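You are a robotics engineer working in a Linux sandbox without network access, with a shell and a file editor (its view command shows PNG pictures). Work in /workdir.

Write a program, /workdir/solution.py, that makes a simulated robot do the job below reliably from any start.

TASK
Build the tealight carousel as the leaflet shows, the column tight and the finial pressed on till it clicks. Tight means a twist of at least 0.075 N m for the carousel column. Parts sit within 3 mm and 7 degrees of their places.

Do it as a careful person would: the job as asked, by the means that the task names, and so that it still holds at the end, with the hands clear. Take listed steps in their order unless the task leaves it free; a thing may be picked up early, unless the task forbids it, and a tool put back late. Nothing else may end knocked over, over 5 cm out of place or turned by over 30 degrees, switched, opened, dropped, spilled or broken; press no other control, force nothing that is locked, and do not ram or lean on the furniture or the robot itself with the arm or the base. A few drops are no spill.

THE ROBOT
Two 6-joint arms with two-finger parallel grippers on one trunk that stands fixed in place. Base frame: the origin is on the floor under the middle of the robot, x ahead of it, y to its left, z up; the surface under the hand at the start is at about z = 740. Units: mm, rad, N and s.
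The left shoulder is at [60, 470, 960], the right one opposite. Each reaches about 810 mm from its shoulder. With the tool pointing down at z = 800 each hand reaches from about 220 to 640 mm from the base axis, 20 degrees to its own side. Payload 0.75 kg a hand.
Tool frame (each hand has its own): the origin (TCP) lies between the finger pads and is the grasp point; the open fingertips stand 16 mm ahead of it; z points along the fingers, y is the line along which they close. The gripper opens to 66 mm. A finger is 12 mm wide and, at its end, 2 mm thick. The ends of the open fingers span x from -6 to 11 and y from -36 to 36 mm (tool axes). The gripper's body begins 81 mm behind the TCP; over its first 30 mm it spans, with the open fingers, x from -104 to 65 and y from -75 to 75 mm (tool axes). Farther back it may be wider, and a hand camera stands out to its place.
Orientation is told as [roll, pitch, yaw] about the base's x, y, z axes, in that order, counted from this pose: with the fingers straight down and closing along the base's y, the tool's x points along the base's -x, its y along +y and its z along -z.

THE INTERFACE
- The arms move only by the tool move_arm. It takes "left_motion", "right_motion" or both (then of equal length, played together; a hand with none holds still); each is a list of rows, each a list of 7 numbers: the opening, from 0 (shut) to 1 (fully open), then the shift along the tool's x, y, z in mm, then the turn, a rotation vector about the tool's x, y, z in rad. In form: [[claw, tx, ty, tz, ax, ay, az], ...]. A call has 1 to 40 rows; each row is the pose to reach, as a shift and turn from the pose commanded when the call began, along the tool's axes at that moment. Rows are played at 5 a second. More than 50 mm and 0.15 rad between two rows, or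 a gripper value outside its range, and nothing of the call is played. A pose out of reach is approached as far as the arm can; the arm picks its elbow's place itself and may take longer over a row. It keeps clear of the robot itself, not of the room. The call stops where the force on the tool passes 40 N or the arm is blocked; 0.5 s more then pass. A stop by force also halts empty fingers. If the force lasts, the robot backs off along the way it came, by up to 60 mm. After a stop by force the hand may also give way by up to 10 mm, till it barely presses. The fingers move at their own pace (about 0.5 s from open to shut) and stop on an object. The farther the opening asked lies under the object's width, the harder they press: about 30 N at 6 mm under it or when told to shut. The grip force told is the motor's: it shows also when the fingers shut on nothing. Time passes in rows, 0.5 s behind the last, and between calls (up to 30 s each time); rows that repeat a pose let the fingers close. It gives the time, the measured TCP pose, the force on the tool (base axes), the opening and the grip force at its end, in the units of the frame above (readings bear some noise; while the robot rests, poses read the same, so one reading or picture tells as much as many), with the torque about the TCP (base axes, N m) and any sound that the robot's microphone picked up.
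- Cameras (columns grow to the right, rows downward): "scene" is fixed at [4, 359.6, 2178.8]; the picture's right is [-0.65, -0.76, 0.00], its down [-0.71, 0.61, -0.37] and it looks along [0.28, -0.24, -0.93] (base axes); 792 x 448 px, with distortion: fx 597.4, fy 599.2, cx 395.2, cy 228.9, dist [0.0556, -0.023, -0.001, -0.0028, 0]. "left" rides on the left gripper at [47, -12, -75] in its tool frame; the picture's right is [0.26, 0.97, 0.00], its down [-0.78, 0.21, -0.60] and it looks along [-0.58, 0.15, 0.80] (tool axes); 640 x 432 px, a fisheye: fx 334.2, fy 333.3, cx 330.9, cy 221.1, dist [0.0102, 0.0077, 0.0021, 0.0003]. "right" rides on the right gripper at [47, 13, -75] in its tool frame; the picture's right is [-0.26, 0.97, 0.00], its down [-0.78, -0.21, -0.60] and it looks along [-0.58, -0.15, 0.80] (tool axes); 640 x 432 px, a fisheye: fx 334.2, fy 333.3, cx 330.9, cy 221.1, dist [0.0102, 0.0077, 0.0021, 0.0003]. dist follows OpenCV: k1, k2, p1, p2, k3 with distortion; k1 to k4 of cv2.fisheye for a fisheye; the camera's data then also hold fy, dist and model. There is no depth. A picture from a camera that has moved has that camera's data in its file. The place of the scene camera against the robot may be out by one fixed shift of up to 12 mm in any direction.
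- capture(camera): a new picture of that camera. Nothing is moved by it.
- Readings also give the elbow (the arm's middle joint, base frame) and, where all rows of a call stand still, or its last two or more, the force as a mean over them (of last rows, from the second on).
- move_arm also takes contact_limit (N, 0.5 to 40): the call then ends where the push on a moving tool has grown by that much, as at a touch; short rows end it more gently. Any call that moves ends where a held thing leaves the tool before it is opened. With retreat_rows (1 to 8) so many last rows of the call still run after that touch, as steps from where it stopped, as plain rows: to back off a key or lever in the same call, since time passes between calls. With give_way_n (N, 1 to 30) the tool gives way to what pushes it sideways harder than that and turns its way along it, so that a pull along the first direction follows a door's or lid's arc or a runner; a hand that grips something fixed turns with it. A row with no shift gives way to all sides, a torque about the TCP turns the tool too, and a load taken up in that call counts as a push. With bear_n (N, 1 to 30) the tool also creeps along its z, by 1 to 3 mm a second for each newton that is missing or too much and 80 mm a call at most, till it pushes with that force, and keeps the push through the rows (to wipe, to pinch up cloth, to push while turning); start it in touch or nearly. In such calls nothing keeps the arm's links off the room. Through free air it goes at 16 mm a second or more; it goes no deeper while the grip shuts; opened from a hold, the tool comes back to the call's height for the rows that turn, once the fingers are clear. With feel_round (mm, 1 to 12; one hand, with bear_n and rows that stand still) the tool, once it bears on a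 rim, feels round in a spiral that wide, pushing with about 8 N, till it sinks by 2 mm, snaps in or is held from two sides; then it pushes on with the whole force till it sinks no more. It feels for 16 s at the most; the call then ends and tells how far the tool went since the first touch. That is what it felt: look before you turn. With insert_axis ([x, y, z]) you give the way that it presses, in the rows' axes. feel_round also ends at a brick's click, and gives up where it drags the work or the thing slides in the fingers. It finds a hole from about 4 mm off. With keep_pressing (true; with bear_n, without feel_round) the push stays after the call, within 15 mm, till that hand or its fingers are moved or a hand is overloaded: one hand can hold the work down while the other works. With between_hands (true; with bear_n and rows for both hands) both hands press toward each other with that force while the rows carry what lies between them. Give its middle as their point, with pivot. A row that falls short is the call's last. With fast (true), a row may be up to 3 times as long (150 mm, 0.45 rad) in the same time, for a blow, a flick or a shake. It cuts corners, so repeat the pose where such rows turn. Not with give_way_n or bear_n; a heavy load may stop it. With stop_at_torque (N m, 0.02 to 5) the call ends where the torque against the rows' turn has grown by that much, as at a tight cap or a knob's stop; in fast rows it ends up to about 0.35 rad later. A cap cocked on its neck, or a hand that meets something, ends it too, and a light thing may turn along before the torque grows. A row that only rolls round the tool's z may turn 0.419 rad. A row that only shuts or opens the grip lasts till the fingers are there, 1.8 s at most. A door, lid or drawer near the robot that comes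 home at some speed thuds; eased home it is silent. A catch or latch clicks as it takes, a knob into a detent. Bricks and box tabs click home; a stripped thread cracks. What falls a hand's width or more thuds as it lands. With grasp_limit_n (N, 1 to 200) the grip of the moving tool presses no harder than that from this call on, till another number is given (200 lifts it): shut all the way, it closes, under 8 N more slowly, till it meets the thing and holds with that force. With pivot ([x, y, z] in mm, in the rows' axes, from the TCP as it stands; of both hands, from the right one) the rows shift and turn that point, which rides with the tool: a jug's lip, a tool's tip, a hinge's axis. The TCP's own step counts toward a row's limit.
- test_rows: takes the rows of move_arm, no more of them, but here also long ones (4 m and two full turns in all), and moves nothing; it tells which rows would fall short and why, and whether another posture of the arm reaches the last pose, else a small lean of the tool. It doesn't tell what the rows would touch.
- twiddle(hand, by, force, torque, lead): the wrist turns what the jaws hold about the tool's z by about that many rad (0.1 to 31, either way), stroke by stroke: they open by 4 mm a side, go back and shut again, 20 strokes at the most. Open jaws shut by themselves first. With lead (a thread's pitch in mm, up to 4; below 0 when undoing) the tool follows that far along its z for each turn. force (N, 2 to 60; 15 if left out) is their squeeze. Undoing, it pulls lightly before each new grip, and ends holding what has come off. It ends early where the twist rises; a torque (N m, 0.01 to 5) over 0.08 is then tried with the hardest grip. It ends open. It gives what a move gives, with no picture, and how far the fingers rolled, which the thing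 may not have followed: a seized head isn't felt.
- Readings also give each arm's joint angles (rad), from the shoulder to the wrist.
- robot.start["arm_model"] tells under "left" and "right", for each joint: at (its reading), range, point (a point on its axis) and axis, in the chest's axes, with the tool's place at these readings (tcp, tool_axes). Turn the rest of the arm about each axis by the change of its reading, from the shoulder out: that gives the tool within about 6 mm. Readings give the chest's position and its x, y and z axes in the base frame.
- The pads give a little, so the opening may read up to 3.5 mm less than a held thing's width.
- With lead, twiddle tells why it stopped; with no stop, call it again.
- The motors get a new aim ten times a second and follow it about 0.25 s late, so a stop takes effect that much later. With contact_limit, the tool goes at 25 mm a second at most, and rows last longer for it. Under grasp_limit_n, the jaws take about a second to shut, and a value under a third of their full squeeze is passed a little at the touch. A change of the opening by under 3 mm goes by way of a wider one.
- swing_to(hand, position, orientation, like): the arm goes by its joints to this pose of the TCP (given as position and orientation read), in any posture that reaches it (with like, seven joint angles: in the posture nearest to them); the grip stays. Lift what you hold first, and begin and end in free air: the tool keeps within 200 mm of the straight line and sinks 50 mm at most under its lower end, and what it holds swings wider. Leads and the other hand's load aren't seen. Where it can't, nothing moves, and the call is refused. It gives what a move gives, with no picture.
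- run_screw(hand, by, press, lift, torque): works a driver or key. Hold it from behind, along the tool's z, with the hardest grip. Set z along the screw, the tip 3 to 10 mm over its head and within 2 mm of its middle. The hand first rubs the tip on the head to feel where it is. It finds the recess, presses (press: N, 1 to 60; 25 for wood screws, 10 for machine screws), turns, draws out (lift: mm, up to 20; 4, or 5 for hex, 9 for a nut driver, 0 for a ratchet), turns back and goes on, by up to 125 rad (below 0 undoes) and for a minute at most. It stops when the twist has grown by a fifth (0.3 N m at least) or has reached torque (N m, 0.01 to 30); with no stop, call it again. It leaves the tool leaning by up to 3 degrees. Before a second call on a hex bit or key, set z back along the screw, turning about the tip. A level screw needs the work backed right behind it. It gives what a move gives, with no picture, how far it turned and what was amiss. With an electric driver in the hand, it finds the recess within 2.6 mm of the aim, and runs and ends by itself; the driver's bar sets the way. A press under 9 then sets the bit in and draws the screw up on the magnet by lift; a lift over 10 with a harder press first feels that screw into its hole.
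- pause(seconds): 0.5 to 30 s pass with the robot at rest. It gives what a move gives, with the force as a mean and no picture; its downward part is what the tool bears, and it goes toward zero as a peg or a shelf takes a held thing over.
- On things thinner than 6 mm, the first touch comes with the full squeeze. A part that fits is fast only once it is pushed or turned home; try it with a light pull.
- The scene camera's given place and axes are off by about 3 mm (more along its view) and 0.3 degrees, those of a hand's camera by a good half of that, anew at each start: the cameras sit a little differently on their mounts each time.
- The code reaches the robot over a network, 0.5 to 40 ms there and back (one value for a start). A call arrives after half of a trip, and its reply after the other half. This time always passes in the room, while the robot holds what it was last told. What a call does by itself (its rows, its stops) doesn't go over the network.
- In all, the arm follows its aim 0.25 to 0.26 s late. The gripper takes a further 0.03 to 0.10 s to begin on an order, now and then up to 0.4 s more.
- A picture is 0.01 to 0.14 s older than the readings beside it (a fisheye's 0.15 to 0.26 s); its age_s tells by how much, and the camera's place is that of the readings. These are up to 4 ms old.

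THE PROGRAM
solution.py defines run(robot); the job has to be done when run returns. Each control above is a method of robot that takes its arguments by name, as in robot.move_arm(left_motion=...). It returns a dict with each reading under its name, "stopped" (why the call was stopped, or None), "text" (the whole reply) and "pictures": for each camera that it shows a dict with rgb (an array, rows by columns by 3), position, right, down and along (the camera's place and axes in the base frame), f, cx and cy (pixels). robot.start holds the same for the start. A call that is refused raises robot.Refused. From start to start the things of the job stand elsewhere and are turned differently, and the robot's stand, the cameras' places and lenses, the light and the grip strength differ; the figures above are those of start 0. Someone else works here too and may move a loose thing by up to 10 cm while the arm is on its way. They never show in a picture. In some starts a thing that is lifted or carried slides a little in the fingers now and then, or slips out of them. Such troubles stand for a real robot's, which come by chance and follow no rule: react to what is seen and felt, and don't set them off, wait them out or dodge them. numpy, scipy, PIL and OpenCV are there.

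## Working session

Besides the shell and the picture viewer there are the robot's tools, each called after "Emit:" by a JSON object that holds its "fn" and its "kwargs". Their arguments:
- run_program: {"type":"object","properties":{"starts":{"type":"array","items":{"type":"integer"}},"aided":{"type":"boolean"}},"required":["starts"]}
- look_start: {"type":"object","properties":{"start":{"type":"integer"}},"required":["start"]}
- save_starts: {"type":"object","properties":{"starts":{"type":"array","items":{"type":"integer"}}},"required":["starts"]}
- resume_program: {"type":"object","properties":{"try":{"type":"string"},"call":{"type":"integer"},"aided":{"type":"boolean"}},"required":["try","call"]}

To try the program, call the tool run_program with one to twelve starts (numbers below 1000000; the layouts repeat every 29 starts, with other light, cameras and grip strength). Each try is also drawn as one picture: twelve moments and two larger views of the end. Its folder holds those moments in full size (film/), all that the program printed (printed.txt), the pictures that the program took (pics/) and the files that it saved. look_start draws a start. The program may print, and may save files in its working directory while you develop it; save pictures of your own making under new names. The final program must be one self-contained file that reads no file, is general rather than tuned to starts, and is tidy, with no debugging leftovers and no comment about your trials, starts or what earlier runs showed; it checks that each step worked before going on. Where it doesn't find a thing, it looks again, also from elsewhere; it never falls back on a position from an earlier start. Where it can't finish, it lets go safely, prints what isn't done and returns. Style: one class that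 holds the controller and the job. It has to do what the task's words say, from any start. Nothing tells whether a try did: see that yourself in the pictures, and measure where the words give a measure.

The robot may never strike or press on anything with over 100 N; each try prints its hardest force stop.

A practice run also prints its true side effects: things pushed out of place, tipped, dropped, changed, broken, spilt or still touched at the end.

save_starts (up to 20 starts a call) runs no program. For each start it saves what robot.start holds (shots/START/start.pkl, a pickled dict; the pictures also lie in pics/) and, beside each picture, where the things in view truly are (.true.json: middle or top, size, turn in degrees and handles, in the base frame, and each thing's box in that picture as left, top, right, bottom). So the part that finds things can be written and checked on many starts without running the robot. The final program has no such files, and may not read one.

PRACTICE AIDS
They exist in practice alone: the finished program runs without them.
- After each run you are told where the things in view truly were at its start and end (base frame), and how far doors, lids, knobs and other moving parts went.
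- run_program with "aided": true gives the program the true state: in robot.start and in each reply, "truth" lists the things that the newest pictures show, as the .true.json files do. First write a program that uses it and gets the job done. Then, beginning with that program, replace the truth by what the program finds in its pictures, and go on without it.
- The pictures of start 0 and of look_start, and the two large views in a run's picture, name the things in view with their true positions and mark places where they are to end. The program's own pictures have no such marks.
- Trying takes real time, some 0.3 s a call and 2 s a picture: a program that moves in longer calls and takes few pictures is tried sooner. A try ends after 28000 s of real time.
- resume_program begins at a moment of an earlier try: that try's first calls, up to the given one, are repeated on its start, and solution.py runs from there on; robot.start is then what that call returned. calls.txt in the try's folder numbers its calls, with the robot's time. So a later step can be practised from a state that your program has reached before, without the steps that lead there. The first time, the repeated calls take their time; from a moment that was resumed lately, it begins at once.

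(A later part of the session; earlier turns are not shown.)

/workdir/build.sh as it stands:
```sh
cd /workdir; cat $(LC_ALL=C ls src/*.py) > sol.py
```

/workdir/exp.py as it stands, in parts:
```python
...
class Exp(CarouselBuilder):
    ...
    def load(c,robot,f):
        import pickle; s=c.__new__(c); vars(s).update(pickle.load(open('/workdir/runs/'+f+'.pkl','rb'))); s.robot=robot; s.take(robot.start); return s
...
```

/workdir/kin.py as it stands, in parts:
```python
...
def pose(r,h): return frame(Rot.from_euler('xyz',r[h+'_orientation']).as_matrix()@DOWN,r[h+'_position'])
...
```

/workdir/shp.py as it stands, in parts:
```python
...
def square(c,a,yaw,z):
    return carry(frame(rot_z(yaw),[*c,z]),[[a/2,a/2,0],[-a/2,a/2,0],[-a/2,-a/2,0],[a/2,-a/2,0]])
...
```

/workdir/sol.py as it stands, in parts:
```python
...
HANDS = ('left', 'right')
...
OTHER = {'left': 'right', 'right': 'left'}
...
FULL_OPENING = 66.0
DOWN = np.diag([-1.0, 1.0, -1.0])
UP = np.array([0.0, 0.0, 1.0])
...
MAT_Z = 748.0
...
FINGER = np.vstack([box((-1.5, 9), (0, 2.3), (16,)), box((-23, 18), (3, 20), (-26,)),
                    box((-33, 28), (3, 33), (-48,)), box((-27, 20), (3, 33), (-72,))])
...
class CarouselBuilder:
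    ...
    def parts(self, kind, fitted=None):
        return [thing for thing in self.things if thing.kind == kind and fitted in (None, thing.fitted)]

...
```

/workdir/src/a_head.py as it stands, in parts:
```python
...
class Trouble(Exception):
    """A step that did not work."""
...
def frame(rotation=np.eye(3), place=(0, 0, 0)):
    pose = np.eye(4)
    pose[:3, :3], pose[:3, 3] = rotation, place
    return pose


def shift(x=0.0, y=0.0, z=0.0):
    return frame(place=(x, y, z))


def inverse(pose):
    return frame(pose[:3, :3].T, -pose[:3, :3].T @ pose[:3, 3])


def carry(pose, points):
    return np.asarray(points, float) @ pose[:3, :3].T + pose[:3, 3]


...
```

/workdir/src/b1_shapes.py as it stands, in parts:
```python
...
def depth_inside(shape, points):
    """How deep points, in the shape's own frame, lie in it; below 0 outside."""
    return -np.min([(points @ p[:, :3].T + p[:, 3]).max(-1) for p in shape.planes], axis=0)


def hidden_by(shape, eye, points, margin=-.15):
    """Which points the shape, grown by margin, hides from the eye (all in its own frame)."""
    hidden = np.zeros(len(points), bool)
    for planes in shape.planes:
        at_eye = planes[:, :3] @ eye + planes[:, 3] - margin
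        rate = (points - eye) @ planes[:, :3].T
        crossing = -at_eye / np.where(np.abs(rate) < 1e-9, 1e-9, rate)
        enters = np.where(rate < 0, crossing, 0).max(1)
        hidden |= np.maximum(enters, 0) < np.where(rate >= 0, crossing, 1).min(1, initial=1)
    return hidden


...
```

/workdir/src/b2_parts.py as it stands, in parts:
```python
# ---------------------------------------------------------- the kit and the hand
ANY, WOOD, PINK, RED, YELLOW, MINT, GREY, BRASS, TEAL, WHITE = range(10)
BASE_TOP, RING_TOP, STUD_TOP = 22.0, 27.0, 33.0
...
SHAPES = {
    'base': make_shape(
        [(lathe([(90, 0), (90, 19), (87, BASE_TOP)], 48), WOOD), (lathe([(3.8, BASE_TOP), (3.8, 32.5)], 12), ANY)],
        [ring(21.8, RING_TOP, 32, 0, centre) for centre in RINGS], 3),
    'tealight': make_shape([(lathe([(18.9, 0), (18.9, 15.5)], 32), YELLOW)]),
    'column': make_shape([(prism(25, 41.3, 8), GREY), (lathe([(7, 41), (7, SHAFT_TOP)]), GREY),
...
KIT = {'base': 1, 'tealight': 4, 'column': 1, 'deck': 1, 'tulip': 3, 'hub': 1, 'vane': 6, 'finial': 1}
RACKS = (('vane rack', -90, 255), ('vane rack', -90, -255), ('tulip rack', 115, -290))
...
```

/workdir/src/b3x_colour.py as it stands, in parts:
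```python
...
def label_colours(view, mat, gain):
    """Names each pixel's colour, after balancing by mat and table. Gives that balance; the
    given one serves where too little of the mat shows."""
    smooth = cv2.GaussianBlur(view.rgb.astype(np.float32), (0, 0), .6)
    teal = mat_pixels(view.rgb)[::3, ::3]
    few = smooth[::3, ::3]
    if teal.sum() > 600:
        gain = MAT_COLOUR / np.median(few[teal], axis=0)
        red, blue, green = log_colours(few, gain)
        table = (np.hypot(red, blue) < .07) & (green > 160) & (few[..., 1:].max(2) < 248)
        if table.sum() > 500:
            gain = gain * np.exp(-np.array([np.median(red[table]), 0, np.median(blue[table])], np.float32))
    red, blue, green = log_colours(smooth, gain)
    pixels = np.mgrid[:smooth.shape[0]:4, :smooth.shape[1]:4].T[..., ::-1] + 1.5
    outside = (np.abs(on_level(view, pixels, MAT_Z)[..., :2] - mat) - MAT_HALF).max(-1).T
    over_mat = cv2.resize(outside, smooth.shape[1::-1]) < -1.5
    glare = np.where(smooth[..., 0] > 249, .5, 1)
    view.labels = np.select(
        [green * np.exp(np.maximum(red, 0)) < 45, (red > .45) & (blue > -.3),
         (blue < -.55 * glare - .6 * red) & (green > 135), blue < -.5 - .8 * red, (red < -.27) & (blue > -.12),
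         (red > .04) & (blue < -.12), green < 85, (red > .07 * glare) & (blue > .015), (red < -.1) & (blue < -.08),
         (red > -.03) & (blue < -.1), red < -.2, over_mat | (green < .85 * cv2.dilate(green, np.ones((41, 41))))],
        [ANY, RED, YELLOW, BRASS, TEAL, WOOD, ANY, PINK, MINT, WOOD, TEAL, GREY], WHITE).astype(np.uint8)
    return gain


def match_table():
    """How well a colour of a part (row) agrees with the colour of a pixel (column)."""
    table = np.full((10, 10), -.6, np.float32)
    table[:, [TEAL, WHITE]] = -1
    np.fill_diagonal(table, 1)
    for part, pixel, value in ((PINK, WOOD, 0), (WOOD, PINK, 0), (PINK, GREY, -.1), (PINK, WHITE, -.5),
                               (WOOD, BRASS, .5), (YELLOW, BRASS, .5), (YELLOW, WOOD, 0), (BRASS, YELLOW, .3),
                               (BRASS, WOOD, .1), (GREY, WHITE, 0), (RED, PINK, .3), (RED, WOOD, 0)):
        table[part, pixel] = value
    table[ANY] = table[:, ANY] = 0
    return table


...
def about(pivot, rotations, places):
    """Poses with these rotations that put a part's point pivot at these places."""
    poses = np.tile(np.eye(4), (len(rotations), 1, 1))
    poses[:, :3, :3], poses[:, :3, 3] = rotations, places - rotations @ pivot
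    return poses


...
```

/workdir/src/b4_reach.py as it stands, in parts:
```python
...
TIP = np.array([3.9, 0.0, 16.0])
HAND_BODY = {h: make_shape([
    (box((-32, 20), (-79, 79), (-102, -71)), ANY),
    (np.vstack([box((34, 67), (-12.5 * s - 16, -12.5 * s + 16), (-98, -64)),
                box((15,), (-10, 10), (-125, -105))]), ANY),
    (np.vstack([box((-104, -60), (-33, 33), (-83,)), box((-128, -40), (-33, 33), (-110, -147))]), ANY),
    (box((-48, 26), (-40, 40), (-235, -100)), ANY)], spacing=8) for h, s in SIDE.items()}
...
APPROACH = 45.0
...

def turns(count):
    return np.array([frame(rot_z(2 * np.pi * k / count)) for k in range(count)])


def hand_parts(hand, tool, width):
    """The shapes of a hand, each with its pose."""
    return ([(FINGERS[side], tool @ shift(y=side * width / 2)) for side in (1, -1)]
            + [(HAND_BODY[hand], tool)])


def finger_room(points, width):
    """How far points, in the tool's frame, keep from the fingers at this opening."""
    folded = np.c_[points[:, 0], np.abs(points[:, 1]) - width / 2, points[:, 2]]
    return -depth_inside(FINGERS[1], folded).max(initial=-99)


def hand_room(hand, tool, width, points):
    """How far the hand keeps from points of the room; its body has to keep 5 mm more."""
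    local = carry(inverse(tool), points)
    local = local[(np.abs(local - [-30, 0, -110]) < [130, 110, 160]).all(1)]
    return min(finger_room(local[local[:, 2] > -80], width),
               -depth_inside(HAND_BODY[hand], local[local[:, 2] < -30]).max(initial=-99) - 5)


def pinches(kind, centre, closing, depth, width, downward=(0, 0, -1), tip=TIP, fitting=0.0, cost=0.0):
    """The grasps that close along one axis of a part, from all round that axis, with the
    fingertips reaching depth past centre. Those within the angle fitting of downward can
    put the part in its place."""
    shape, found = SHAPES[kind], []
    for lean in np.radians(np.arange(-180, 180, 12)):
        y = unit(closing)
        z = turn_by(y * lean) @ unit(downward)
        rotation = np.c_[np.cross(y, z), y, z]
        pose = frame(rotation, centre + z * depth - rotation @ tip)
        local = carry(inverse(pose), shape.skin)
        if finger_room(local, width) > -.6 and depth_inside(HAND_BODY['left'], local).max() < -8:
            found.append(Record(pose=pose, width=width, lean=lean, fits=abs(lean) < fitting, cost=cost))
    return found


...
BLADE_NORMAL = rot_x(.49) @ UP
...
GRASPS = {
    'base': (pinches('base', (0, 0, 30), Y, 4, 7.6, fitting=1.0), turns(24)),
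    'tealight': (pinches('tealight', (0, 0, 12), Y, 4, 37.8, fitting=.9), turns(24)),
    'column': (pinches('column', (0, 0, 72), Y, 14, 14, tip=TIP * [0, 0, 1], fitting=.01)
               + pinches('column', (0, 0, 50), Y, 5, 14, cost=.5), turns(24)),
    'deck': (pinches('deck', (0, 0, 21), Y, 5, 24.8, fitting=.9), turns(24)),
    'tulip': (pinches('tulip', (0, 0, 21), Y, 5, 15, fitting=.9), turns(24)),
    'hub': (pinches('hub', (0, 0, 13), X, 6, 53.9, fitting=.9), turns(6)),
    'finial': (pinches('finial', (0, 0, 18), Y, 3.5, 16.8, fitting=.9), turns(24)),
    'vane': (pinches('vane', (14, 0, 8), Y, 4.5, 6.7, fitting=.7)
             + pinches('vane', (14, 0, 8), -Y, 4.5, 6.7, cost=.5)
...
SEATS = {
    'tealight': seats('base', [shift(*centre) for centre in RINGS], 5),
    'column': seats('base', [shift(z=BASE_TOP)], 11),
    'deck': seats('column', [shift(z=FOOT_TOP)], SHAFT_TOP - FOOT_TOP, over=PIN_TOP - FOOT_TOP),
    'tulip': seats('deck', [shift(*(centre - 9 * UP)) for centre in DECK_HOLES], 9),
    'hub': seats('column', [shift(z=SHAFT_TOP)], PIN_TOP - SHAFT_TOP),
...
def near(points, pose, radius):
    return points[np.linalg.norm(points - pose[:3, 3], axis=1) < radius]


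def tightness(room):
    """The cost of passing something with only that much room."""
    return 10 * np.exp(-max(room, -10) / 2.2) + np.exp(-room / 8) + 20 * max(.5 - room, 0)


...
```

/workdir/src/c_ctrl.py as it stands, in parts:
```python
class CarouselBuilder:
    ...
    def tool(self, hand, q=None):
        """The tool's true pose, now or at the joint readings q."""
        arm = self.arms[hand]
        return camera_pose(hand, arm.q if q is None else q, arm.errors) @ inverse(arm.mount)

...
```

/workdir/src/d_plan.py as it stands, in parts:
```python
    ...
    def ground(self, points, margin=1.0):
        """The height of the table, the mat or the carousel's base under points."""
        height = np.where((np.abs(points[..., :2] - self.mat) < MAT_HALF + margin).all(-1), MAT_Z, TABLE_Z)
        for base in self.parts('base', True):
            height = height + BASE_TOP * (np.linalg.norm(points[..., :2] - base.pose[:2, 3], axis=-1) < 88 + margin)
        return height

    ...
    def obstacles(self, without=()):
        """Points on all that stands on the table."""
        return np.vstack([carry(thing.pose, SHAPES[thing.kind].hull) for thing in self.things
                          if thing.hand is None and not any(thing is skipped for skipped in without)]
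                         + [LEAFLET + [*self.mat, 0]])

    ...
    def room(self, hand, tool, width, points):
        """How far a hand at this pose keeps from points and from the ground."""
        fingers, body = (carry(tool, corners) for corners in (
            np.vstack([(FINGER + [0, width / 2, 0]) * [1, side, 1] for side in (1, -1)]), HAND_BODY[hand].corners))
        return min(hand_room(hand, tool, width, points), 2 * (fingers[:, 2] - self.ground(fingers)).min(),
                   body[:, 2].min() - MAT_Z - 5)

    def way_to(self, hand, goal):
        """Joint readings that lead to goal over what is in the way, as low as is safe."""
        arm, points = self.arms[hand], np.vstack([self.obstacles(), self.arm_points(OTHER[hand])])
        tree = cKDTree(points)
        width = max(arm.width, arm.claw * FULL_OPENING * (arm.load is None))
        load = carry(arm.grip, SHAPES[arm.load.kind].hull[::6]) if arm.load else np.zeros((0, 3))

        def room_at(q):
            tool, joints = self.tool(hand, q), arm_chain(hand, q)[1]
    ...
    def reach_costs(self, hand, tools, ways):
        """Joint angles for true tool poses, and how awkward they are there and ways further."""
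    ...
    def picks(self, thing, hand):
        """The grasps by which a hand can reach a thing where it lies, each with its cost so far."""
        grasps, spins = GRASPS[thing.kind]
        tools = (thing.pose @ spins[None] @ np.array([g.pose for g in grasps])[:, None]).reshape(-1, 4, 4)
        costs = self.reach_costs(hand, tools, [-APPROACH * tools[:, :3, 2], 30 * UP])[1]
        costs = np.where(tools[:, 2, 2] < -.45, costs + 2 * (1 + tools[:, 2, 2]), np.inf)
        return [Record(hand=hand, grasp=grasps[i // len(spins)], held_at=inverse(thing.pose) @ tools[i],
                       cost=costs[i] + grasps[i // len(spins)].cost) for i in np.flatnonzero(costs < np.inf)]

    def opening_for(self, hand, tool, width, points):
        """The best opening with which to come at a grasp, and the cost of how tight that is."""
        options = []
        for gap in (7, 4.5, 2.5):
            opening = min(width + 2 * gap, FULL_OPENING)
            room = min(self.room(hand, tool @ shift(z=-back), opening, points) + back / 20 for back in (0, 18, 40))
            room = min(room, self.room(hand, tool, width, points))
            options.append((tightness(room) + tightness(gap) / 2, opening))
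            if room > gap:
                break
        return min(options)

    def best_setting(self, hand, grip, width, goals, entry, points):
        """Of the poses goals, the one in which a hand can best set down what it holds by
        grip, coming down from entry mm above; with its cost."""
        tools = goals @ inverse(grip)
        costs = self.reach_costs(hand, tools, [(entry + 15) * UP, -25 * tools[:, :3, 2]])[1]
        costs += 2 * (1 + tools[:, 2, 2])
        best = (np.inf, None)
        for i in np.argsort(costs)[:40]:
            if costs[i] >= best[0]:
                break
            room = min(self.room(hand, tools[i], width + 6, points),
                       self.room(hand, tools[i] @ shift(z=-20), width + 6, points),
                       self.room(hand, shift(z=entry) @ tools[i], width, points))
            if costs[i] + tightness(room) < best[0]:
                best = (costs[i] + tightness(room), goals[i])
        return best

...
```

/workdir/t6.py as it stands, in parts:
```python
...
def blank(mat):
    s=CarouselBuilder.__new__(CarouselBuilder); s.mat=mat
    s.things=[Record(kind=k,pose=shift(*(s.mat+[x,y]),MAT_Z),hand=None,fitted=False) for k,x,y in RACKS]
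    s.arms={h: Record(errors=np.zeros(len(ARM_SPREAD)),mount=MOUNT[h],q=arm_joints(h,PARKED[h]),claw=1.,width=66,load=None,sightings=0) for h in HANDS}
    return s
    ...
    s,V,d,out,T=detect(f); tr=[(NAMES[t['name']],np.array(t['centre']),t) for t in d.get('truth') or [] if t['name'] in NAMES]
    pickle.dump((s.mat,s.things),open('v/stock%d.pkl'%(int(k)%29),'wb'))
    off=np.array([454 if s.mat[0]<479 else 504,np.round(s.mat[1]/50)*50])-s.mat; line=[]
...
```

View /workdir/v/a.png

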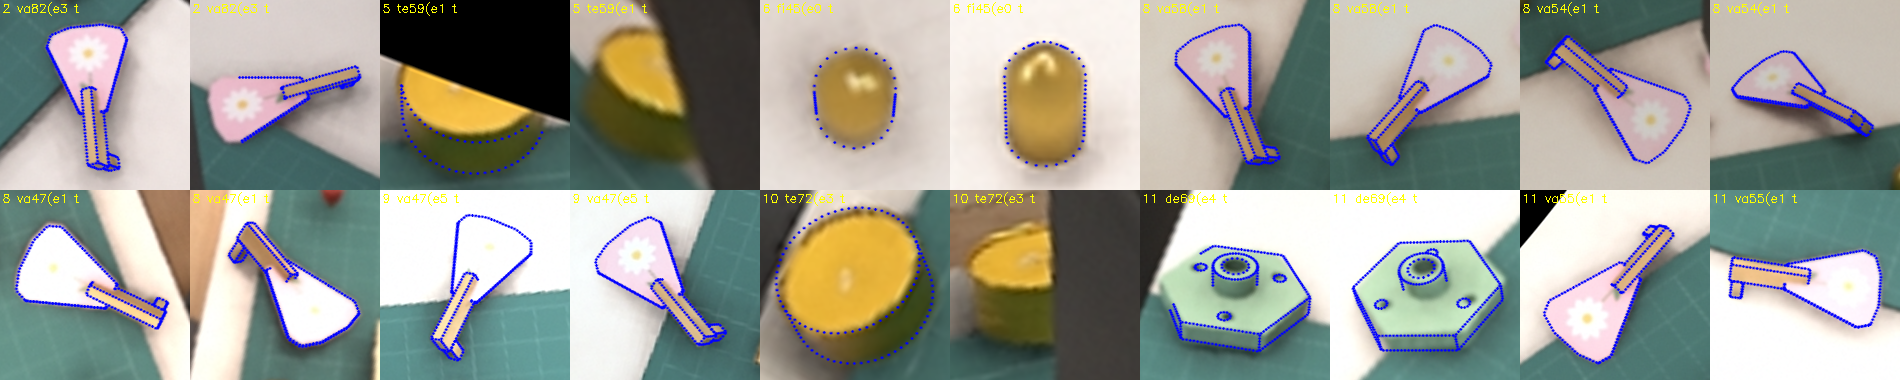

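```bash
cd /workdir && cat > ed.py <<'E'
def sub(f,a,b,n=1):
    f='/workdir/src/'+f; s=open(f).read(); assert a in s,(f,a); open(f,'w').write(s.replace(a,b,n))
def cut(f,a,b,new):
    """replace from a up to (not including) b; b None = to the end"""
    f='/workdir/src/'+f; s=open(f).read(); i=s.index(a); j=len(s) if b is None else s.index(b,i+1); open(f,'w').write(s[:i]+new+s[j:])
E
python3 - <<'E'
from ed import *
sub('b2_parts.py','TEAL, WHITE = range(10)','TEAL, WHITE, GLARE = range(11)')
sub('b3x_colour.py','''        [green * np.exp(np.maximum(red, 0)) < 45, (red > .45)''','''        [np.minimum.reduce(cv2.split(smooth)) > 247,
         green * np.exp(np.maximum(red, 0)) < 45, (red > .45)''')
sub('b3x_colour.py','[ANY, RED, YELLOW, BRASS,','[GLARE, ANY, RED, YELLOW, BRASS,')
cut('b3x_colour.py','    table = np.full((10, 10)','        table[part, pixel]','''    table = np.full((11, 11), -.6, np.float32)
    table[:, [TEAL, WHITE, GLARE]] = -1
    np.fill_diagonal(table, 1)
    for part, pixel, value in ((PINK, WOOD, 0), (WOOD, PINK, 0), (PINK, GREY, 0), (PINK, WHITE, -.3), (PINK, GLARE, .3),
                               (WOOD, BRASS, .5), (WOOD, GLARE, -.3), (YELLOW, BRASS, .5), (YELLOW, WOOD, 0),
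                               (BRASS, YELLOW, .6), (BRASS, WOOD, .4), (GREY, WHITE, .1), (GREY, GLARE, 0),
                               (RED, PINK, .3), (RED, WOOD, 0)):
''')
cut('b4_reach.py',"    'column': (pinches","    'deck':","""    'column': (pinches('column', (0, 0, 72), Y, 14, 14, tip=TIP * [0, 0, 1], fitting=.01)
               + pinches('column', (0, 0, 62), Y, 5, 14, fitting=.9, cost=1.5), turns(24)),
""")
cut('b4_reach.py',"    'vane': (pinches","}\n","""    'vane': (pinches('vane', (10, 0, 8), Y, 4.5, 6.7, fitting=.7)
             + pinches('vane', (10, 0, 8), -Y, 4.5, 6.7, fitting=.7)
             + [grasp for side in (1, -1) for grasp in (
                 pinches('vane', (25, 0, 6.4), side * UP, 3, 12.8, Y)
                 + pinches('vane', (0, 0, -7), side * X, 3, 6.8, Y, cost=1.5)
                 + pinches('vane', (64, 0, 7), side * BLADE_NORMAL, 0, 1.4, X, cost=2))], turns(1)),
""")
sub('b4_reach.py','found.append(Record(pose=pose, width=width, lean=lean, fits=abs(lean) < fitting, cost=cost))',
'''between = local[(np.abs(local[:, 0]) < 20) & (np.abs(local[:, 1]) < width / 2 + 8), 2]
            found.append(Record(pose=pose, width=width, lean=lean, fits=abs(lean) < fitting, cost=cost,
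                                approach=max(APPROACH, TIP[2] + 14 - between.min())))''')
cut('d_plan.py','    def best_setting',None,'''    def best_setting(self, hand, grip, width, goals, over, points):
        """Of the poses goals, the one in which a hand can best set down what it holds by
        grip, coming down from over mm above; with its cost."""
        tools = goals @ inverse(grip)
        costs = self.reach_costs(hand, tools, [(over + 20) * UP, -25 * tools[:, :3, 2]])[1]
        costs += 2 * (1 + tools[:, 2, 2])
        best = (np.inf, None)
        for i in np.argsort(costs)[:30]:
            if costs[i] >= best[0]:
                break
            room = min(self.room(hand, tools[i], width + 6, points),
                       self.room(hand, tools[i] @ shift(z=-20), width + 6, points),
                       self.room(hand, shift(z=over) @ tools[i], width, points))
            if costs[i] + tightness(room) < best[0]:
                best = (costs[i] + tightness(room), goals[i])
        return best

    def best_pick(self, things, onward, hands=HANDS, limit=40.0):
        """The cheapest grasp of any of the things; onward tells what a hand and a grasp cost
        later. None if all cost more than limit."""
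        options = [pick for thing in things for hand in hands for pick in self.picks(thing, hand)]
        points = {id(thing): near(self.obstacles([thing]), thing.pose, 330) for thing in things}
        best, later = None, {}
        for pick in sorted(options, key=lambda option: option.cost):
            key = (pick.hand, id(pick.grasp))
            if pick.cost + later.get(key, 0) >= limit:
                continue
            tight, pick.opening = self.opening_for(pick.hand, pick.thing.pose @ pick.held_at, pick.grasp.width,
                                                   points[id(pick.thing)])
            if pick.cost + tight < limit and key not in later:
                later[key] = onward(pick.hand, pick.grasp)
            pick.cost += tight + later.get(key, 0)
            if pick.cost < limit:
                best, limit = pick, pick.cost
        return best

    def best_handover(self, kind, giver, held_at, width, takers, limit=40.0):
        """The cheapest way to pass a part that giver holds at held_at to the other hand, by one
        of takers, which are pairs of later cost and grasp. None if all cost more than limit."""
        taker, best = OTHER[giver], None
        poses = shift(self.mat[0]) @ MEETINGS
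        costs = self.reach_costs(giver, poses @ held_at, [-APPROACH * (poses @ held_at)[:, :3, 2]])[1]
        costs += 3 * np.exp(-np.square(poses[:, :2, 3] - self.parts('base')[0].pose[:2, 3]).sum(1) / 150 ** 2)
        poses, costs = poses[costs < np.inf], costs[costs < np.inf]
        points = self.obstacles()
        fingers, body = (np.vstack([carry(pose, shape.hull[::3]) for shape, pose in parts]) for parts in (
            hand_parts(giver, held_at, width + 5)[:2], hand_parts(giver, held_at, width)[2:]))
        for later, grasp, spin in sorted(((*pair, spin) for pair in takers for spin in GRASPS[kind][1][::2]),
                                         key=lambda option: option[0]):
            if later + costs.min(initial=np.inf) >= limit:
                break
            taken_at, opening = spin @ grasp.pose, min(grasp.width + 12, FULL_OPENING)
            if grasp.pose[:3, 2] @ spin[:3, :3].T @ held_at[:3, 2] > .3:
                continue
            apart = min(min(hand_room(taker, taken_at @ shift(z=-back), gap, fingers),
                            hand_room(taker, taken_at @ shift(z=-back), gap, body) - 15)
                        for back, gap in ((0, grasp.width), (0, opening), (25, opening)))
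            tools = poses @ taken_at
            total = later + tightness(apart) + costs + self.reach_costs(taker, tools, [-APPROACH * tools[:, :3, 2]])[1]
            for i in np.argsort(total)[:25]:
                if total[i] < limit and min(self.room(taker, tools[i] @ shift(z=-APPROACH), opening, points),
                                            self.room(taker, tools[i], opening, points),
                                            self.room(giver, poses[i] @ held_at, width, points)) > 25:
                    limit = total[i]
                    best = Record(hand=taker, grasp=grasp, held_at=taken_at, opening=opening, pose=poses[i], cost=limit)
        return best

    def fitting_cost(self, kind, hand, grip, width):
        """What it costs to fit a part that a hand holds by grip, and the best place for it."""
        seat = SEATS[kind]
        places = [place for place in self.parts(seat.host)[0].pose @ seat.places
                  if all(np.linalg.norm(part.pose[:3, 3] - place[:3, 3]) > 9 for part in self.parts(kind, True))]
        goals = (np.array(places)[:, None] @ seat.spins).reshape(-1, 4, 4)
        return self.best_setting(hand, grip, width, goals, seat.over, near(self.obstacles(), goals[0], 380))

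    def fitting_grasps(self, kind):
        """For each hand, the grasps by which it can fit a part of this kind, each with its cost."""
        return {hand: [(self.fitting_cost(kind, hand, inverse(grasp.pose), grasp.width)[0], grasp)
                       for grasp in GRASPS[kind][0] if grasp.fits] for hand in HANDS}

    def plan_pick(self, kind):
        """The best pick of a loose part of this kind, for fitting it at once or after a handover."""
        fitting, loose = self.fitting_grasps(kind), self.parts(kind, False)

        def at_once(hand, grasp):
            return min([cost for cost, other in fitting[hand] if other is grasp], default=np.inf)

        def passed_on(hand, grasp):
            handover = self.best_handover(kind, hand, grasp.pose, grasp.width, fitting[OTHER[hand]], 25)
            return HANDOVER_COST + handover.cost if handover else np.inf

        pick = self.best_pick(loose, at_once)
        if pick is None or pick.cost > HANDOVER_COST + 8:
            other = self.best_pick(loose, passed_on, limit=pick.cost if pick else 50)
            if other:
                other.passes = True
                return other
        return pick

    def free_spots(self, radius, without, kept_free=()):
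        """Level poses on the mat with that much room, away from the discs kept_free."""
        spots = self.mat + np.mgrid[-140:141:20, -350:351:25].reshape(2, -1).T
        spots = spots[cKDTree(self.obstacles(without)[:, :2]).query(spots)[0] > radius]
        for centre, reach in kept_free:
            spots = spots[np.linalg.norm(spots - centre, axis=1) > reach + radius]
        return np.array([shift(x, y, MAT_Z) for x, y in spots]).reshape(-1, 4, 4)

    def base_goal(self, base):
        """Where the base should stand for both hands to reach over it and one of them straight
        down on the column; with the things that are in its way there."""
        spots = np.array([(self.mat[0] + x, y) for x in range(-90, 1, 6) for y in range(-90, 91, 6)]
                         + [base.pose[:2, 3]])
        over = np.array([frame(DOWN, [x, y, MAT_Z + BASE_TOP + 105]) for x, y in spots])
        reach = {hand: np.min([self.reach_costs(hand, over @ spin, [-35 * UP])[1] for spin in turns(6)], 0)
                 for hand in HANDS}
        costs = (np.minimum(*reach.values()) + np.abs(spots[:, 1]) / 25
                 + np.linalg.norm(spots - base.pose[:2, 3], axis=1).clip(0, 10) / 10)
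        ways = spots - base.pose[:2, 3]
        blocks = []
        for thing in self.things:
            if thing is not base and not thing.fitted:
                points = carry(thing.pose, SHAPES[thing.kind].hull[::8])[:, :2] - base.pose[:2, 3]
                along = np.clip(ways @ points.T / ((ways * ways).sum(1)[:, None] + 1e-9), 0, 1)
                room = np.linalg.norm(points - along[..., None] * ways[:, None], axis=2).min(1) - 90
                hit = room < min(7, np.linalg.norm(points, axis=1).min() - 91)
                costs += np.where(hit, {'vane': 8, **{kind: np.inf for kind, _, _ in RACKS}}.get(thing.kind, 3), 0)
                blocks.append((thing, hit))
        best = costs.argmin()
        if costs[best] == np.inf:
            raise Trouble('there is no room for the base')
        return spots[best], [thing for thing, hit in blocks if hit[best]]
''')
sub('d_plan.py','return [Record(hand=hand, grasp=grasps[i // len(spins)], held_at=inverse(thing.pose) @ tools[i],\n                       cost=costs[i] + grasps[i // len(spins)].cost) for i in np.flatnonzero(costs < np.inf)]',
'''return [Record(thing=thing, hand=hand, grasp=grasps[i // len(spins)], held_at=inverse(thing.pose) @ tools[i],
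                       cost=costs[i] + grasps[i // len(spins)].cost, passes=False)
                for i in np.flatnonzero(costs < np.inf)]''')
sub('b4_reach.py','def turns(count)','''# Poses, with x from the mat's middle, in which a part may pass from hand to hand.
MEETINGS = np.concatenate([about(np.zeros(3), Rotation.random(1200, random_state=k).as_matrix(), np.array(place))
                           for k, place in enumerate([(70, 0, 900), (40, 0, 980), (-80, 0, 1040), (-60, 170, 900),
                                                      (-60, -170, 900), (40, 110, 920), (40, -110, 920)])])
HANDOVER_COST = 6.0


def turns(count)''')
E
sh build.sh; cat > t7.py <<'E'
from t6 import *
def fit(s,p,goal): t=p.thing; t.pose=goal; t.fitted=True
for k in map(int,sys.argv[1:]):
    mat,things=pickle.load(open('v/stock%d.pkl'%k,'rb')); s=blank(mat); s.things=things; b=s.parts('base')[0]; t0=time.time()
    g,bl=s.base_goal(b); out=['%d mat %s base %s->%s %s'%(k,mat.round(),b.pose[:2,3].round(),g.round(),[t.kind for t in bl])]
    for t in bl: t.pose=shift(250,0,0)@t.pose if 0 else shift(mat[0]+80,-40*bl.index(t),748)
    b.pose[:2,3]=g; b.fitted=True
    for kind in list(KIT)[1:]:
        line=kind[:3]
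        for i in range(len(s.parts(kind))):
            if not s.parts(SEATS[kind].host): break
            p=s.plan_pick(kind)
            if p is None: line+=' NONE(%s)'%[(t.pose[:3,3].round(),np.degrees(np.arctan2(t.pose[2,1],t.pose[2,2])).round()) for t in s.parts(kind,False)]; break
            q=p
            if p.passes: q=s.best_handover(kind,p.hand,p.grasp.pose,p.grasp.width,s.fitting_grasps(kind)[OTHER[p.hand]])
            c,goal=s.fitting_cost(kind,q.hand,inverse(q.grasp.pose),q.grasp.width)
            line+=' %s%.0f'%(p.hand[0].upper(),p.cost)+('>w%.0f'%p.grasp.width if p.passes else '')+('@%.0f'%np.degrees(np.arctan2(p.thing.pose[2,1],p.thing.pose[2,2])) if kind=='vane' else '')+'/%.0f'%c
            if kind=='hub': goal=frame(np.eye(3),goal[:3,3])
            fit(s,p,goal)
        out.append(line)
    print(' | '.join(out),'%.0fs'%(time.time()-t0))
E
python3 t7.py 0 1 2 3 4 5 6 7 8 9 11
```

```text
Still running in the background as job /tmp/bash_jobs.1000/b2b0bf429f6d (pid 3411).
```

```bash
cd /workdir; cat /tmp/bash_jobs.1000/b2b0bf429f6d/stdout /tmp/bash_jobs.1000/b2b0bf429f6d/stderr; kill -- -$(cat /tmp/bash_jobs.1000/b2b0bf429f6d/pid); timeout 400 python3 -m cProfile -s cumtime t7.py 0 | cut -c1-420 | head -32
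```

```text
0 mat [449.  13.] base [505.  -6.]->[389. -12.] [] | tea R4/3 L4/4 R5/4 L6/5 | col L3/0 | dec L2/1 | tul R2/1 R2/2 R3/2 | hub R2/1 | van R5@-21/3 L8@-2/3 L8@-32/3 L14>w1@-88/3 R15>w1@-110/3 R25>w13@-88/6 | fin L11/9 72s
         5862823 function calls (5814471 primitive calls) in 73.399 seconds

   Ordered by: cumulative time

   ncalls  tottime  percall  cumtime  percall filename:lineno(function)
    380/1    0.005    0.000   73.399   73.399 {built-in method builtins.exec}
        1    0.001    0.001   73.399   73.399 t7.py:1(<module>)
       17    0.004    0.000   69.699    4.100 sol.py:1521(plan_pick)
    32991    1.243    0.000   63.824    0.002 sol.py:1350(room)
    35247   13.339    0.000   59.094    0.002 sol.py:789(hand_room)
       20    0.054    0.003   50.371    2.519 sol.py:1458(best_pick)
     2136    0.060    0.000   41.282    0.019 sol.py:1429(opening_for)
100800/67104    0.100    0.000   31.527    0.000 {built-in method builtins.min}
    20208    0.174    0.000   30.566    0.002 sol.py:1434(<genexpr>)
    71315    9.229    0.000   27.229    0.000 sol.py:384(depth_inside)
   499526   24.969    0.000   24.969    0.000 {method 'reduce' of 'numpy.ufunc' objects}
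      451    0.031    0.000   21.046    0.047 sol.py:1508(fitting_cost)
      451    0.124    0.000   20.176    0.045 sol.py:1441(best_setting)
       20    0.004    0.000   20.058    1.003 sol.py:1516(fitting_grasps)
   250911    0.338    0.000   16.535    0.000 {method 'max' of 'numpy.ndarray' objects}
   250943    0.167    0.000   16.197    0.000 _methods.py:41(_amax)
    35727    0.515    0.000   12.705    0.000 sol.py:783(finger_room)
       49    0.275    0.006    8.836    0.180 sol.py:1477(best_handover)
   113317    8.539    0.000    8.597    0.000 sol.py:92(carry)
       46    0.001    0.000    8.529    0.185 sol.py:1528(passed_on)
    68238    0.149    0.000    7.389    0.000 {method 'all' of 'numpy.ndarray' objects}
    68238    0.074    0.000    7.240    0.000 _methods.py:66(_all)
      982    0.184    0.000    4.532    0.005 sol.py:1406(reach_costs)
     2509    3.367    0.001    4.223    0.002 sol.py:862(postures)
    41278    1.983    0.000    2.620    0.000 _index_tricks_impl.py:344(__getitem__)
    32991    1.398    0.000    2.562    0.000 sol.py:1325(ground)
```

```bash
cd /workdir && python3 - <<'E'
from ed import *
sub('b1_shapes.py',"return -np.min([(points @ p[:, :3].T + p[:, 3]).max(-1) for p in shape.planes], axis=0)","return -np.min([(p[:, :3] @ points.T + p[:, 3:]).max(0) for p in shape.planes], axis=0)")
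cut('b1_shapes.py',"        at_eye = planes","    return hidden","""        at_eye = planes[:, :3] @ eye[:, None] + planes[:, 3:] - margin
        rate = planes[:, :3] @ (points - eye).T
        crossing = -at_eye / np.where(np.abs(rate) < 1e-9, 1e-9, rate)
        hidden |= np.where(rate < 0, crossing, 0).max(0, initial=0) < np.where(rate >= 0, crossing, 1).min(0, initial=1)
""")
cut('b4_reach.py',"    local = carry(inverse(tool), points)\n    local = local[(np","def pinches",'''    x, y, z = local = tool[:3, :3].T @ points.T - (tool[:3, 3] @ tool[:3, :3])[:, None]
    by_fingers = (np.abs(x) < 60) & (np.abs(y) < width / 2 + 60) & (np.abs(z + 15) < 65)
    by_body = (np.abs(x + 30) < 130) & (np.abs(y) < 110) & (np.abs(z + 150) < 120)
    return min(finger_room(local[:, by_fingers].T, width),
               -depth_inside(HAND_BODY[hand], local[:, by_body].T).max(initial=-99) - 5)


''')
sub('b4_reach.py',"    folded = np.c_[points[:, 0], np.abs(points[:, 1]) - width / 2, points[:, 2]]\n","    folded = np.array([points[:, 0], np.abs(points[:, 1]) - width / 2, points[:, 2]]).T\n")
sub('b4_reach.py',"(0, 0, 18), Y, 3.5, 16.8","(0, 0, 19), Y, 3, 16.8")
cut('d_plan.py',"        fingers, body = (carry(tool, corners)","    def way_to",'''        fingers = carry(tool, FINGER_CORNERS + [0, width / 2, 0] * np.sign(FINGER_CORNERS + 1e-6 * FINGER_SIDES))
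        return min(hand_room(hand, tool, width, points), 2 * (fingers[:, 2] - self.ground(fingers)).min(),
                   (HAND_BODY[hand].corners @ tool[2, :3]).min() + tool[2, 3] - MAT_Z - 5)

''')
cut('d_plan.py',"        fingers = carry(tool, FINGER_CORNERS","        return min(hand_room",'''        corners = FINGER + [0, width / 2, 0]
        fingers = carry(tool, np.concatenate([corners, corners * [1, -1, 1]]))
''')
sub('d_plan.py',"""        for gap in (7, 4.5, 2.5):
            opening = min(width + 2 * gap, FULL_OPENING)
            room = min(self.room(hand, tool @ shift(z=-back), opening, points) + back / 20 for back in (0, 18, 40))
            room = min(room, self.room(hand, tool, width, points))
""","""        shut = self.room(hand, tool, width, points)
        for gap in (7, 4.5, 2.5) if shut > -1 else ():
            opening = min(width + 2 * gap, FULL_OPENING)
            room = min(shut, *(self.room(hand, tool @ shift(z=-back), opening, points) + back / 20
                               for back in (0, 18, 40)))
""")
sub('d_plan.py',"return min(options)\n","return min(options, default=(np.inf, FULL_OPENING))\n")
sub('d_plan.py',"""            room = min(self.room(hand, tools[i], width + 6, points),
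                       self.room(hand, tools[i] @ shift(z=-20), width + 6, points),
                       self.room(hand, shift(z=over) @ tools[i], width, points))
""","""            room = self.room(hand, tools[i], width + 6, points)
            if costs[i] + tightness(room) < best[0]:
                room = min(room, self.room(hand, tools[i] @ shift(z=-20), width + 6, points),
                           self.room(hand, shift(z=over) @ tools[i], width, points))
""")
sub('d_plan.py',"        best = (np.inf, None)\n        for i in np.argsort(costs)[:30]:\n            if costs[i] >= best[0]:","        best = (np.inf, None)\n        for i in np.argsort(costs)[:30]:\n            if costs[i] + .3 >= best[0]:")
sub('d_plan.py',"if pick.cost + later.get(key, 0) >= limit:","if pick.cost + later.get(key, 0) + 1 >= limit:")
sub('d_plan.py',"""        best, later = None, {}
""","""        best, later = None, dict(later)
""")
sub('d_plan.py',"def best_pick(self, things, onward, hands=HANDS, limit=40.0):","def best_pick(self, things, onward, hands=HANDS, limit=40.0, later=()):")
sub('d_plan.py',"""        def at_once(hand, grasp):
            return min([cost for cost, other in fitting[hand] if other is grasp], default=np.inf)

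""","")
sub('d_plan.py',"pick = self.best_pick(loose, at_once)","""at_once = {(hand, id(grasp)): np.inf for hand in HANDS for grasp in GRASPS[kind][0]}
        at_once.update({(hand, id(grasp)): cost for hand in HANDS for cost, grasp in fitting[hand]})
        pick = self.best_pick(loose, None, later=at_once)""")
sub('d_plan.py','''    def fitting_cost(self, kind, hand, grip, width):
        """What it costs to fit a part that a hand holds by grip, and the best place for it."""
''','''    def fitting_cost(self, kind, hand, grip, width, points):
        """What it costs to fit a part that a hand holds by grip, and the best place for it."""
''')
sub('d_plan.py',"seat.over, near(self.obstacles(), goals[0], 380))","seat.over, points)")
sub('d_plan.py',"""        return {hand: [(self.fitting_cost(kind, hand, inverse(grasp.pose), grasp.width)[0], grasp)""","""        points = near(self.obstacles(), self.parts('base')[0].pose @ shift(z=150), 300)
        return {hand: [(self.fitting_cost(kind, hand, inverse(grasp.pose), grasp.width, points)[0], grasp)""")
E
sed -i 's/q.grasp.width)$/q.grasp.width,s.obstacles())/; s/(time.time()-t0))$/(time.time()-t0),flush=True)/' t7.py; sh build.sh;  timeout 400 python3 -m cProfile -s tottime t7.py 0 | cut -c1-320 | head -16; (timeout 500 python3 t7.py 1 2 3 4 5 > v/o1.txt 2>&1 & timeout 500 python3 t7.py 6 7 8 9 11 > v/o2.txt 2>&1; wait; cat v/o1.txt v/o2.txt)
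```

```text
0 mat [449.  13.] base [505.  -6.]->[389. -12.] [] | tea R4/3 L5/4 R5/4 L6/5 | col L3/0 | dec L2/1 | tul R2/2 R2/2 R3/2 | hub R2/1 | van R5@-21/3 L8@-2/3 L8@-32/3 L14>w1@-88/3 R18>w1@-110/6 R20>w13@-88/6 | fin L7/5 10s
         1803183 function calls (1786226 primitive calls) in 11.132 seconds

   Ordered by: internal time

   ncalls  tottime  percall  cumtime  percall filename:lineno(function)
     2289    2.945    0.001    3.709    0.002 sol.py:862(postures)
     8654    2.179    0.000    3.945    0.000 sol.py:788(hand_room)
   120151    0.997    0.000    0.997    0.000 {method 'reduce' of 'numpy.ufunc' objects}
    18129    0.909    0.000    1.609    0.000 sol.py:384(depth_inside)
       59    0.283    0.005    4.899    0.083 sol.py:1479(best_handover)
     7118    0.269    0.000    0.520    0.000 sol.py:1325(ground)
     5111    0.267    0.000    0.351    0.000 _index_tricks_impl.py:344(__getitem__)
     7118    0.238    0.000    4.560    0.001 sol.py:1350(room)
    10752    0.170    0.000    0.177    0.000 sol.py:92(carry)
      872    0.154    0.000    3.976    0.005 sol.py:1406(reach_costs)
1 mat [451.  -7.] base [520. -12.]->[361.   0.] ['deck'] | tea R4/3 R5/4 L5/4 R7/6 | col L3/0 | dec L4/1 | tul R3/2 R4/2 R14/3 | hub R2/1 | van L4@-0/3 R4@-33/3 R6@-32/5 R14>w1@-86/3 L17>w1@-87/3 L24>w1@-86/5 | fin L5/4 11s
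2 mat [502.  -5.] base [532.  -5.]->[454.  36.] ['tealight'] | tea L4/4 R6/5 L6/5 L15/8 | col L3/0 | dec L2/1 | tul R4/3 R6/4 R8/7 | hub R3/1 | van R4@-0/3 L6@-31/3 L8@-2/4 NONE([(array([ 547., -446.,  753.]), np.float64(-30.0)), (array([452., 141., 753.]), np.float64(-87.0)), (array([385., -94., 753.]), np.float64(-86.0))]) | fin L4/3 3s
3 mat [458. -90.] base [ 493. -107.]->[428. -54.] [] | tea R4/3 R5/4 R5/4 R7/7 | col L4/1 | dec L4/2 | tul R2/2 R3/1 R3/2 | hub R3/1 | van R5@-4/3 R4@-31/3 L28>w13@-54/7 NONE([(array([ 351., -356.,  762.]), np.float64(-28.0)), (array([326., 292., 760.]), np.float64(-33.0)), (array([272., 151., 753.]), np.float64(-40.0))]) | fin L9/4 5s
4 mat [490.   7.] base [559.  -7.]->[400. -18.] ['tealight'] | tea L4/4 R4/3 L6/5 L12/8 | col L3/0 | dec L3/1 | tul R2/2 R3/2 R7/4 | hub R4/1 | van R4@4/3 L4@0/3 R5@-30/3 L15>w7@140/3 L18>w7@139/5 NONE([(array([ 625., -403.,  753.]), np.float64(-31.0))]) | fin L5/4 7s
5 mat [502. -42.] base [514. -17.]->[430.  30.] [] | tea L4/3 R5/4 L6/5 R7/6 | col L4/1 | dec L2/1 | tul R3/2 R4/3 R6/5 | hub R2/1 | van R7@-11/4 L7@-1/3 R11@-2/3 R15>w1@-87/3 L17>w1@-88/5 NONE([(array([467., 237., 753.]), np.float64(-87.0))]) | fin L5/4 8s
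6 mat [458. -50.] base [488. -50.]->[380.   0.] [] | tea L4/3 R4/3 L5/4 R6/5 | col L3/0 | dec L2/1 | tul R3/2 R2/1 R4/2 | hub R2/1 | van L5@-32/3 R6@-32/3 L7@-1/3 R10@-39/3 R16>w1@-87/3 L29@-21/27 | fin L5/4 7s
7 mat [457.   4.] base [487.   4.]->[433. -42.] [] | tea R4/3 L6/5 R6/4 L9/7 | col L3/1 | dec L2/1 | tul R2/1 R2/2 L8/3 | hub R2/1 | van L4@0/3 R4@-33/3 R7@-1/3 L15>w1@-87/3 NONE([(array([ 614., -323.,  762.]), np.float64(-34.0)), (array([367., 319., 766.]), np.float64(-1.0))]) | fin L5/4 5s
8 mat [446.  -1.] base [476.  -1.]->[392. -12.] [] | tea L5/4 R4/3 R5/4 L6/5 | col L3/0 | dec L2/1 | tul R2/1 R3/2 R3/2 | hub R2/1 | van R4@-19/3 L5@-34/3 L8@-29/6 L14>w1@-85/3 L15>w1@-86/3 NONE([(array([ 261., -125.,  751.]), np.float64(-37.0))]) | fin L5/5 8s
9 mat [454.  10.] base [485.  10.]->[406.  24.] [] | tea R5/4 L5/3 R6/5 R10/8 | col L3/0 | dec L2/1 | tul R3/2 R4/3 R6/4 | hub R2/1 | van L5@-32/3 R5@-27/3 L15>w1@-87/4 R16>w1@-86/3 L18>w1@-87/6 NONE([(array([298., -88., 752.]), np.float64(-87.0))]) | fin L5/4 15s
11 mat [506. -44.] base [573. -65.]->[416. -54.] ['tealight'] | tea L5/5 L7/6 L9/8 R13/7 | col L4/1 | dec L5/2 | tul R2/1 R3/2 R5/2 | hub L2/1 | van L5@-29/3 R7@-29/3 R10@-46/6 NONE([(array([ 665., -396.,  760.]), np.float64(-36.0)), (array([478., 276., 762.]), np.float64(4.0)), (array([441., 197., 761.]), np.float64(-33.0))]) | fin L6/4 3s
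```

```bash
cd /workdir && python3 - <<'E'
from t6 import *
L=[]
for f in glob.glob('v/stock*.pkl'):
    mat,things=pickle.load(open(f,'rb')); s=blank(mat)
    for t in things:
        if t.kind=='vane':
            g=s.ground(carry(t.pose,SHAPES['vane'].corners))
            if g.min()==g.max():
                e=Rotation.from_matrix(t.pose[:3,:3]).as_euler('xyz',True); L.append((round(e[0]),round(e[1]),round(t.pose[2,3]-g[0],1),round((carry(t.pose,SHAPES['vane'].corners)[:,2].min()-g[0]),1)))
print([tuple(map(float,l)) for l in sorted(L)])
E
```

```text
[(-88.0, -13.0, 4.5, 0.0), (-88.0, -13.0, 4.7, 0.1), (-87.0, -14.0, 4.1, -0.6), (-87.0, -13.0, 4.3, -0.6), (-87.0, -13.0, 4.3, -0.5), (-87.0, -13.0, 4.4, -0.4), (-87.0, -13.0, 4.5, -0.1), (-87.0, -13.0, 4.6, -0.1), (-87.0, -13.0, 4.6, -0.0), (-87.0, -13.0, 4.7, -0.0), (-87.0, -13.0, 4.8, 0.1), (-87.0, -13.0, 4.9, 0.1), (-87.0, -13.0, 4.9, 0.2), (-87.0, -12.0, 5.4, -0.2), (-86.0, -13.0, 4.5, -0.4), (-86.0, -13.0, 4.6, -0.2), (-86.0, -13.0, 4.9, -0.0), (-86.0, -13.0, 5.2, 0.4), (-86.0, -12.0, 5.3, 0.4), (-54.0, -7.0, 10.1, -0.5), (-33.0, 11.0, 13.2, -0.2), (-33.0, 12.0, 13.4, 0.0), (-32.0, 11.0, 13.3, -0.2), (-32.0, 11.0, 13.3, -0.2), (-32.0, 11.0, 13.4, -0.1), (-31.0, 11.0, 13.1, -0.4), (-29.0, 12.0, 13.8, 0.1), (-28.0, 12.0, 13.6, -0.2), (-4.0, 8.0, 14.7, 0.5), (-2.0, 0.0, 17.5, 3.5), (-2.0, 0.0, 18.0, 4.1), (-2.0, 0.0, 18.2, 4.2), (-1.0, 0.0, 17.7, 3.7), (-1.0, 0.0, 17.7, 3.8), (-1.0, 0.0, 18.1, 4.2), (-1.0, 0.0, 18.3, 4.3), (-1.0, 0.0, 18.4, 4.5), (0.0, -6.0, 14.3, 0.2), (0.0, 3.0, 14.3, 0.2), (0.0, 7.0, 14.1, -0.0), (0.0, 7.0, 14.7, 0.6), (4.0, 5.0, 13.7, -0.6), (4.0, 5.0, 14.2, -0.0), (139.0, 0.0, 11.8, -0.0), (140.0, 0.0, 12.4, 0.3)]
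```

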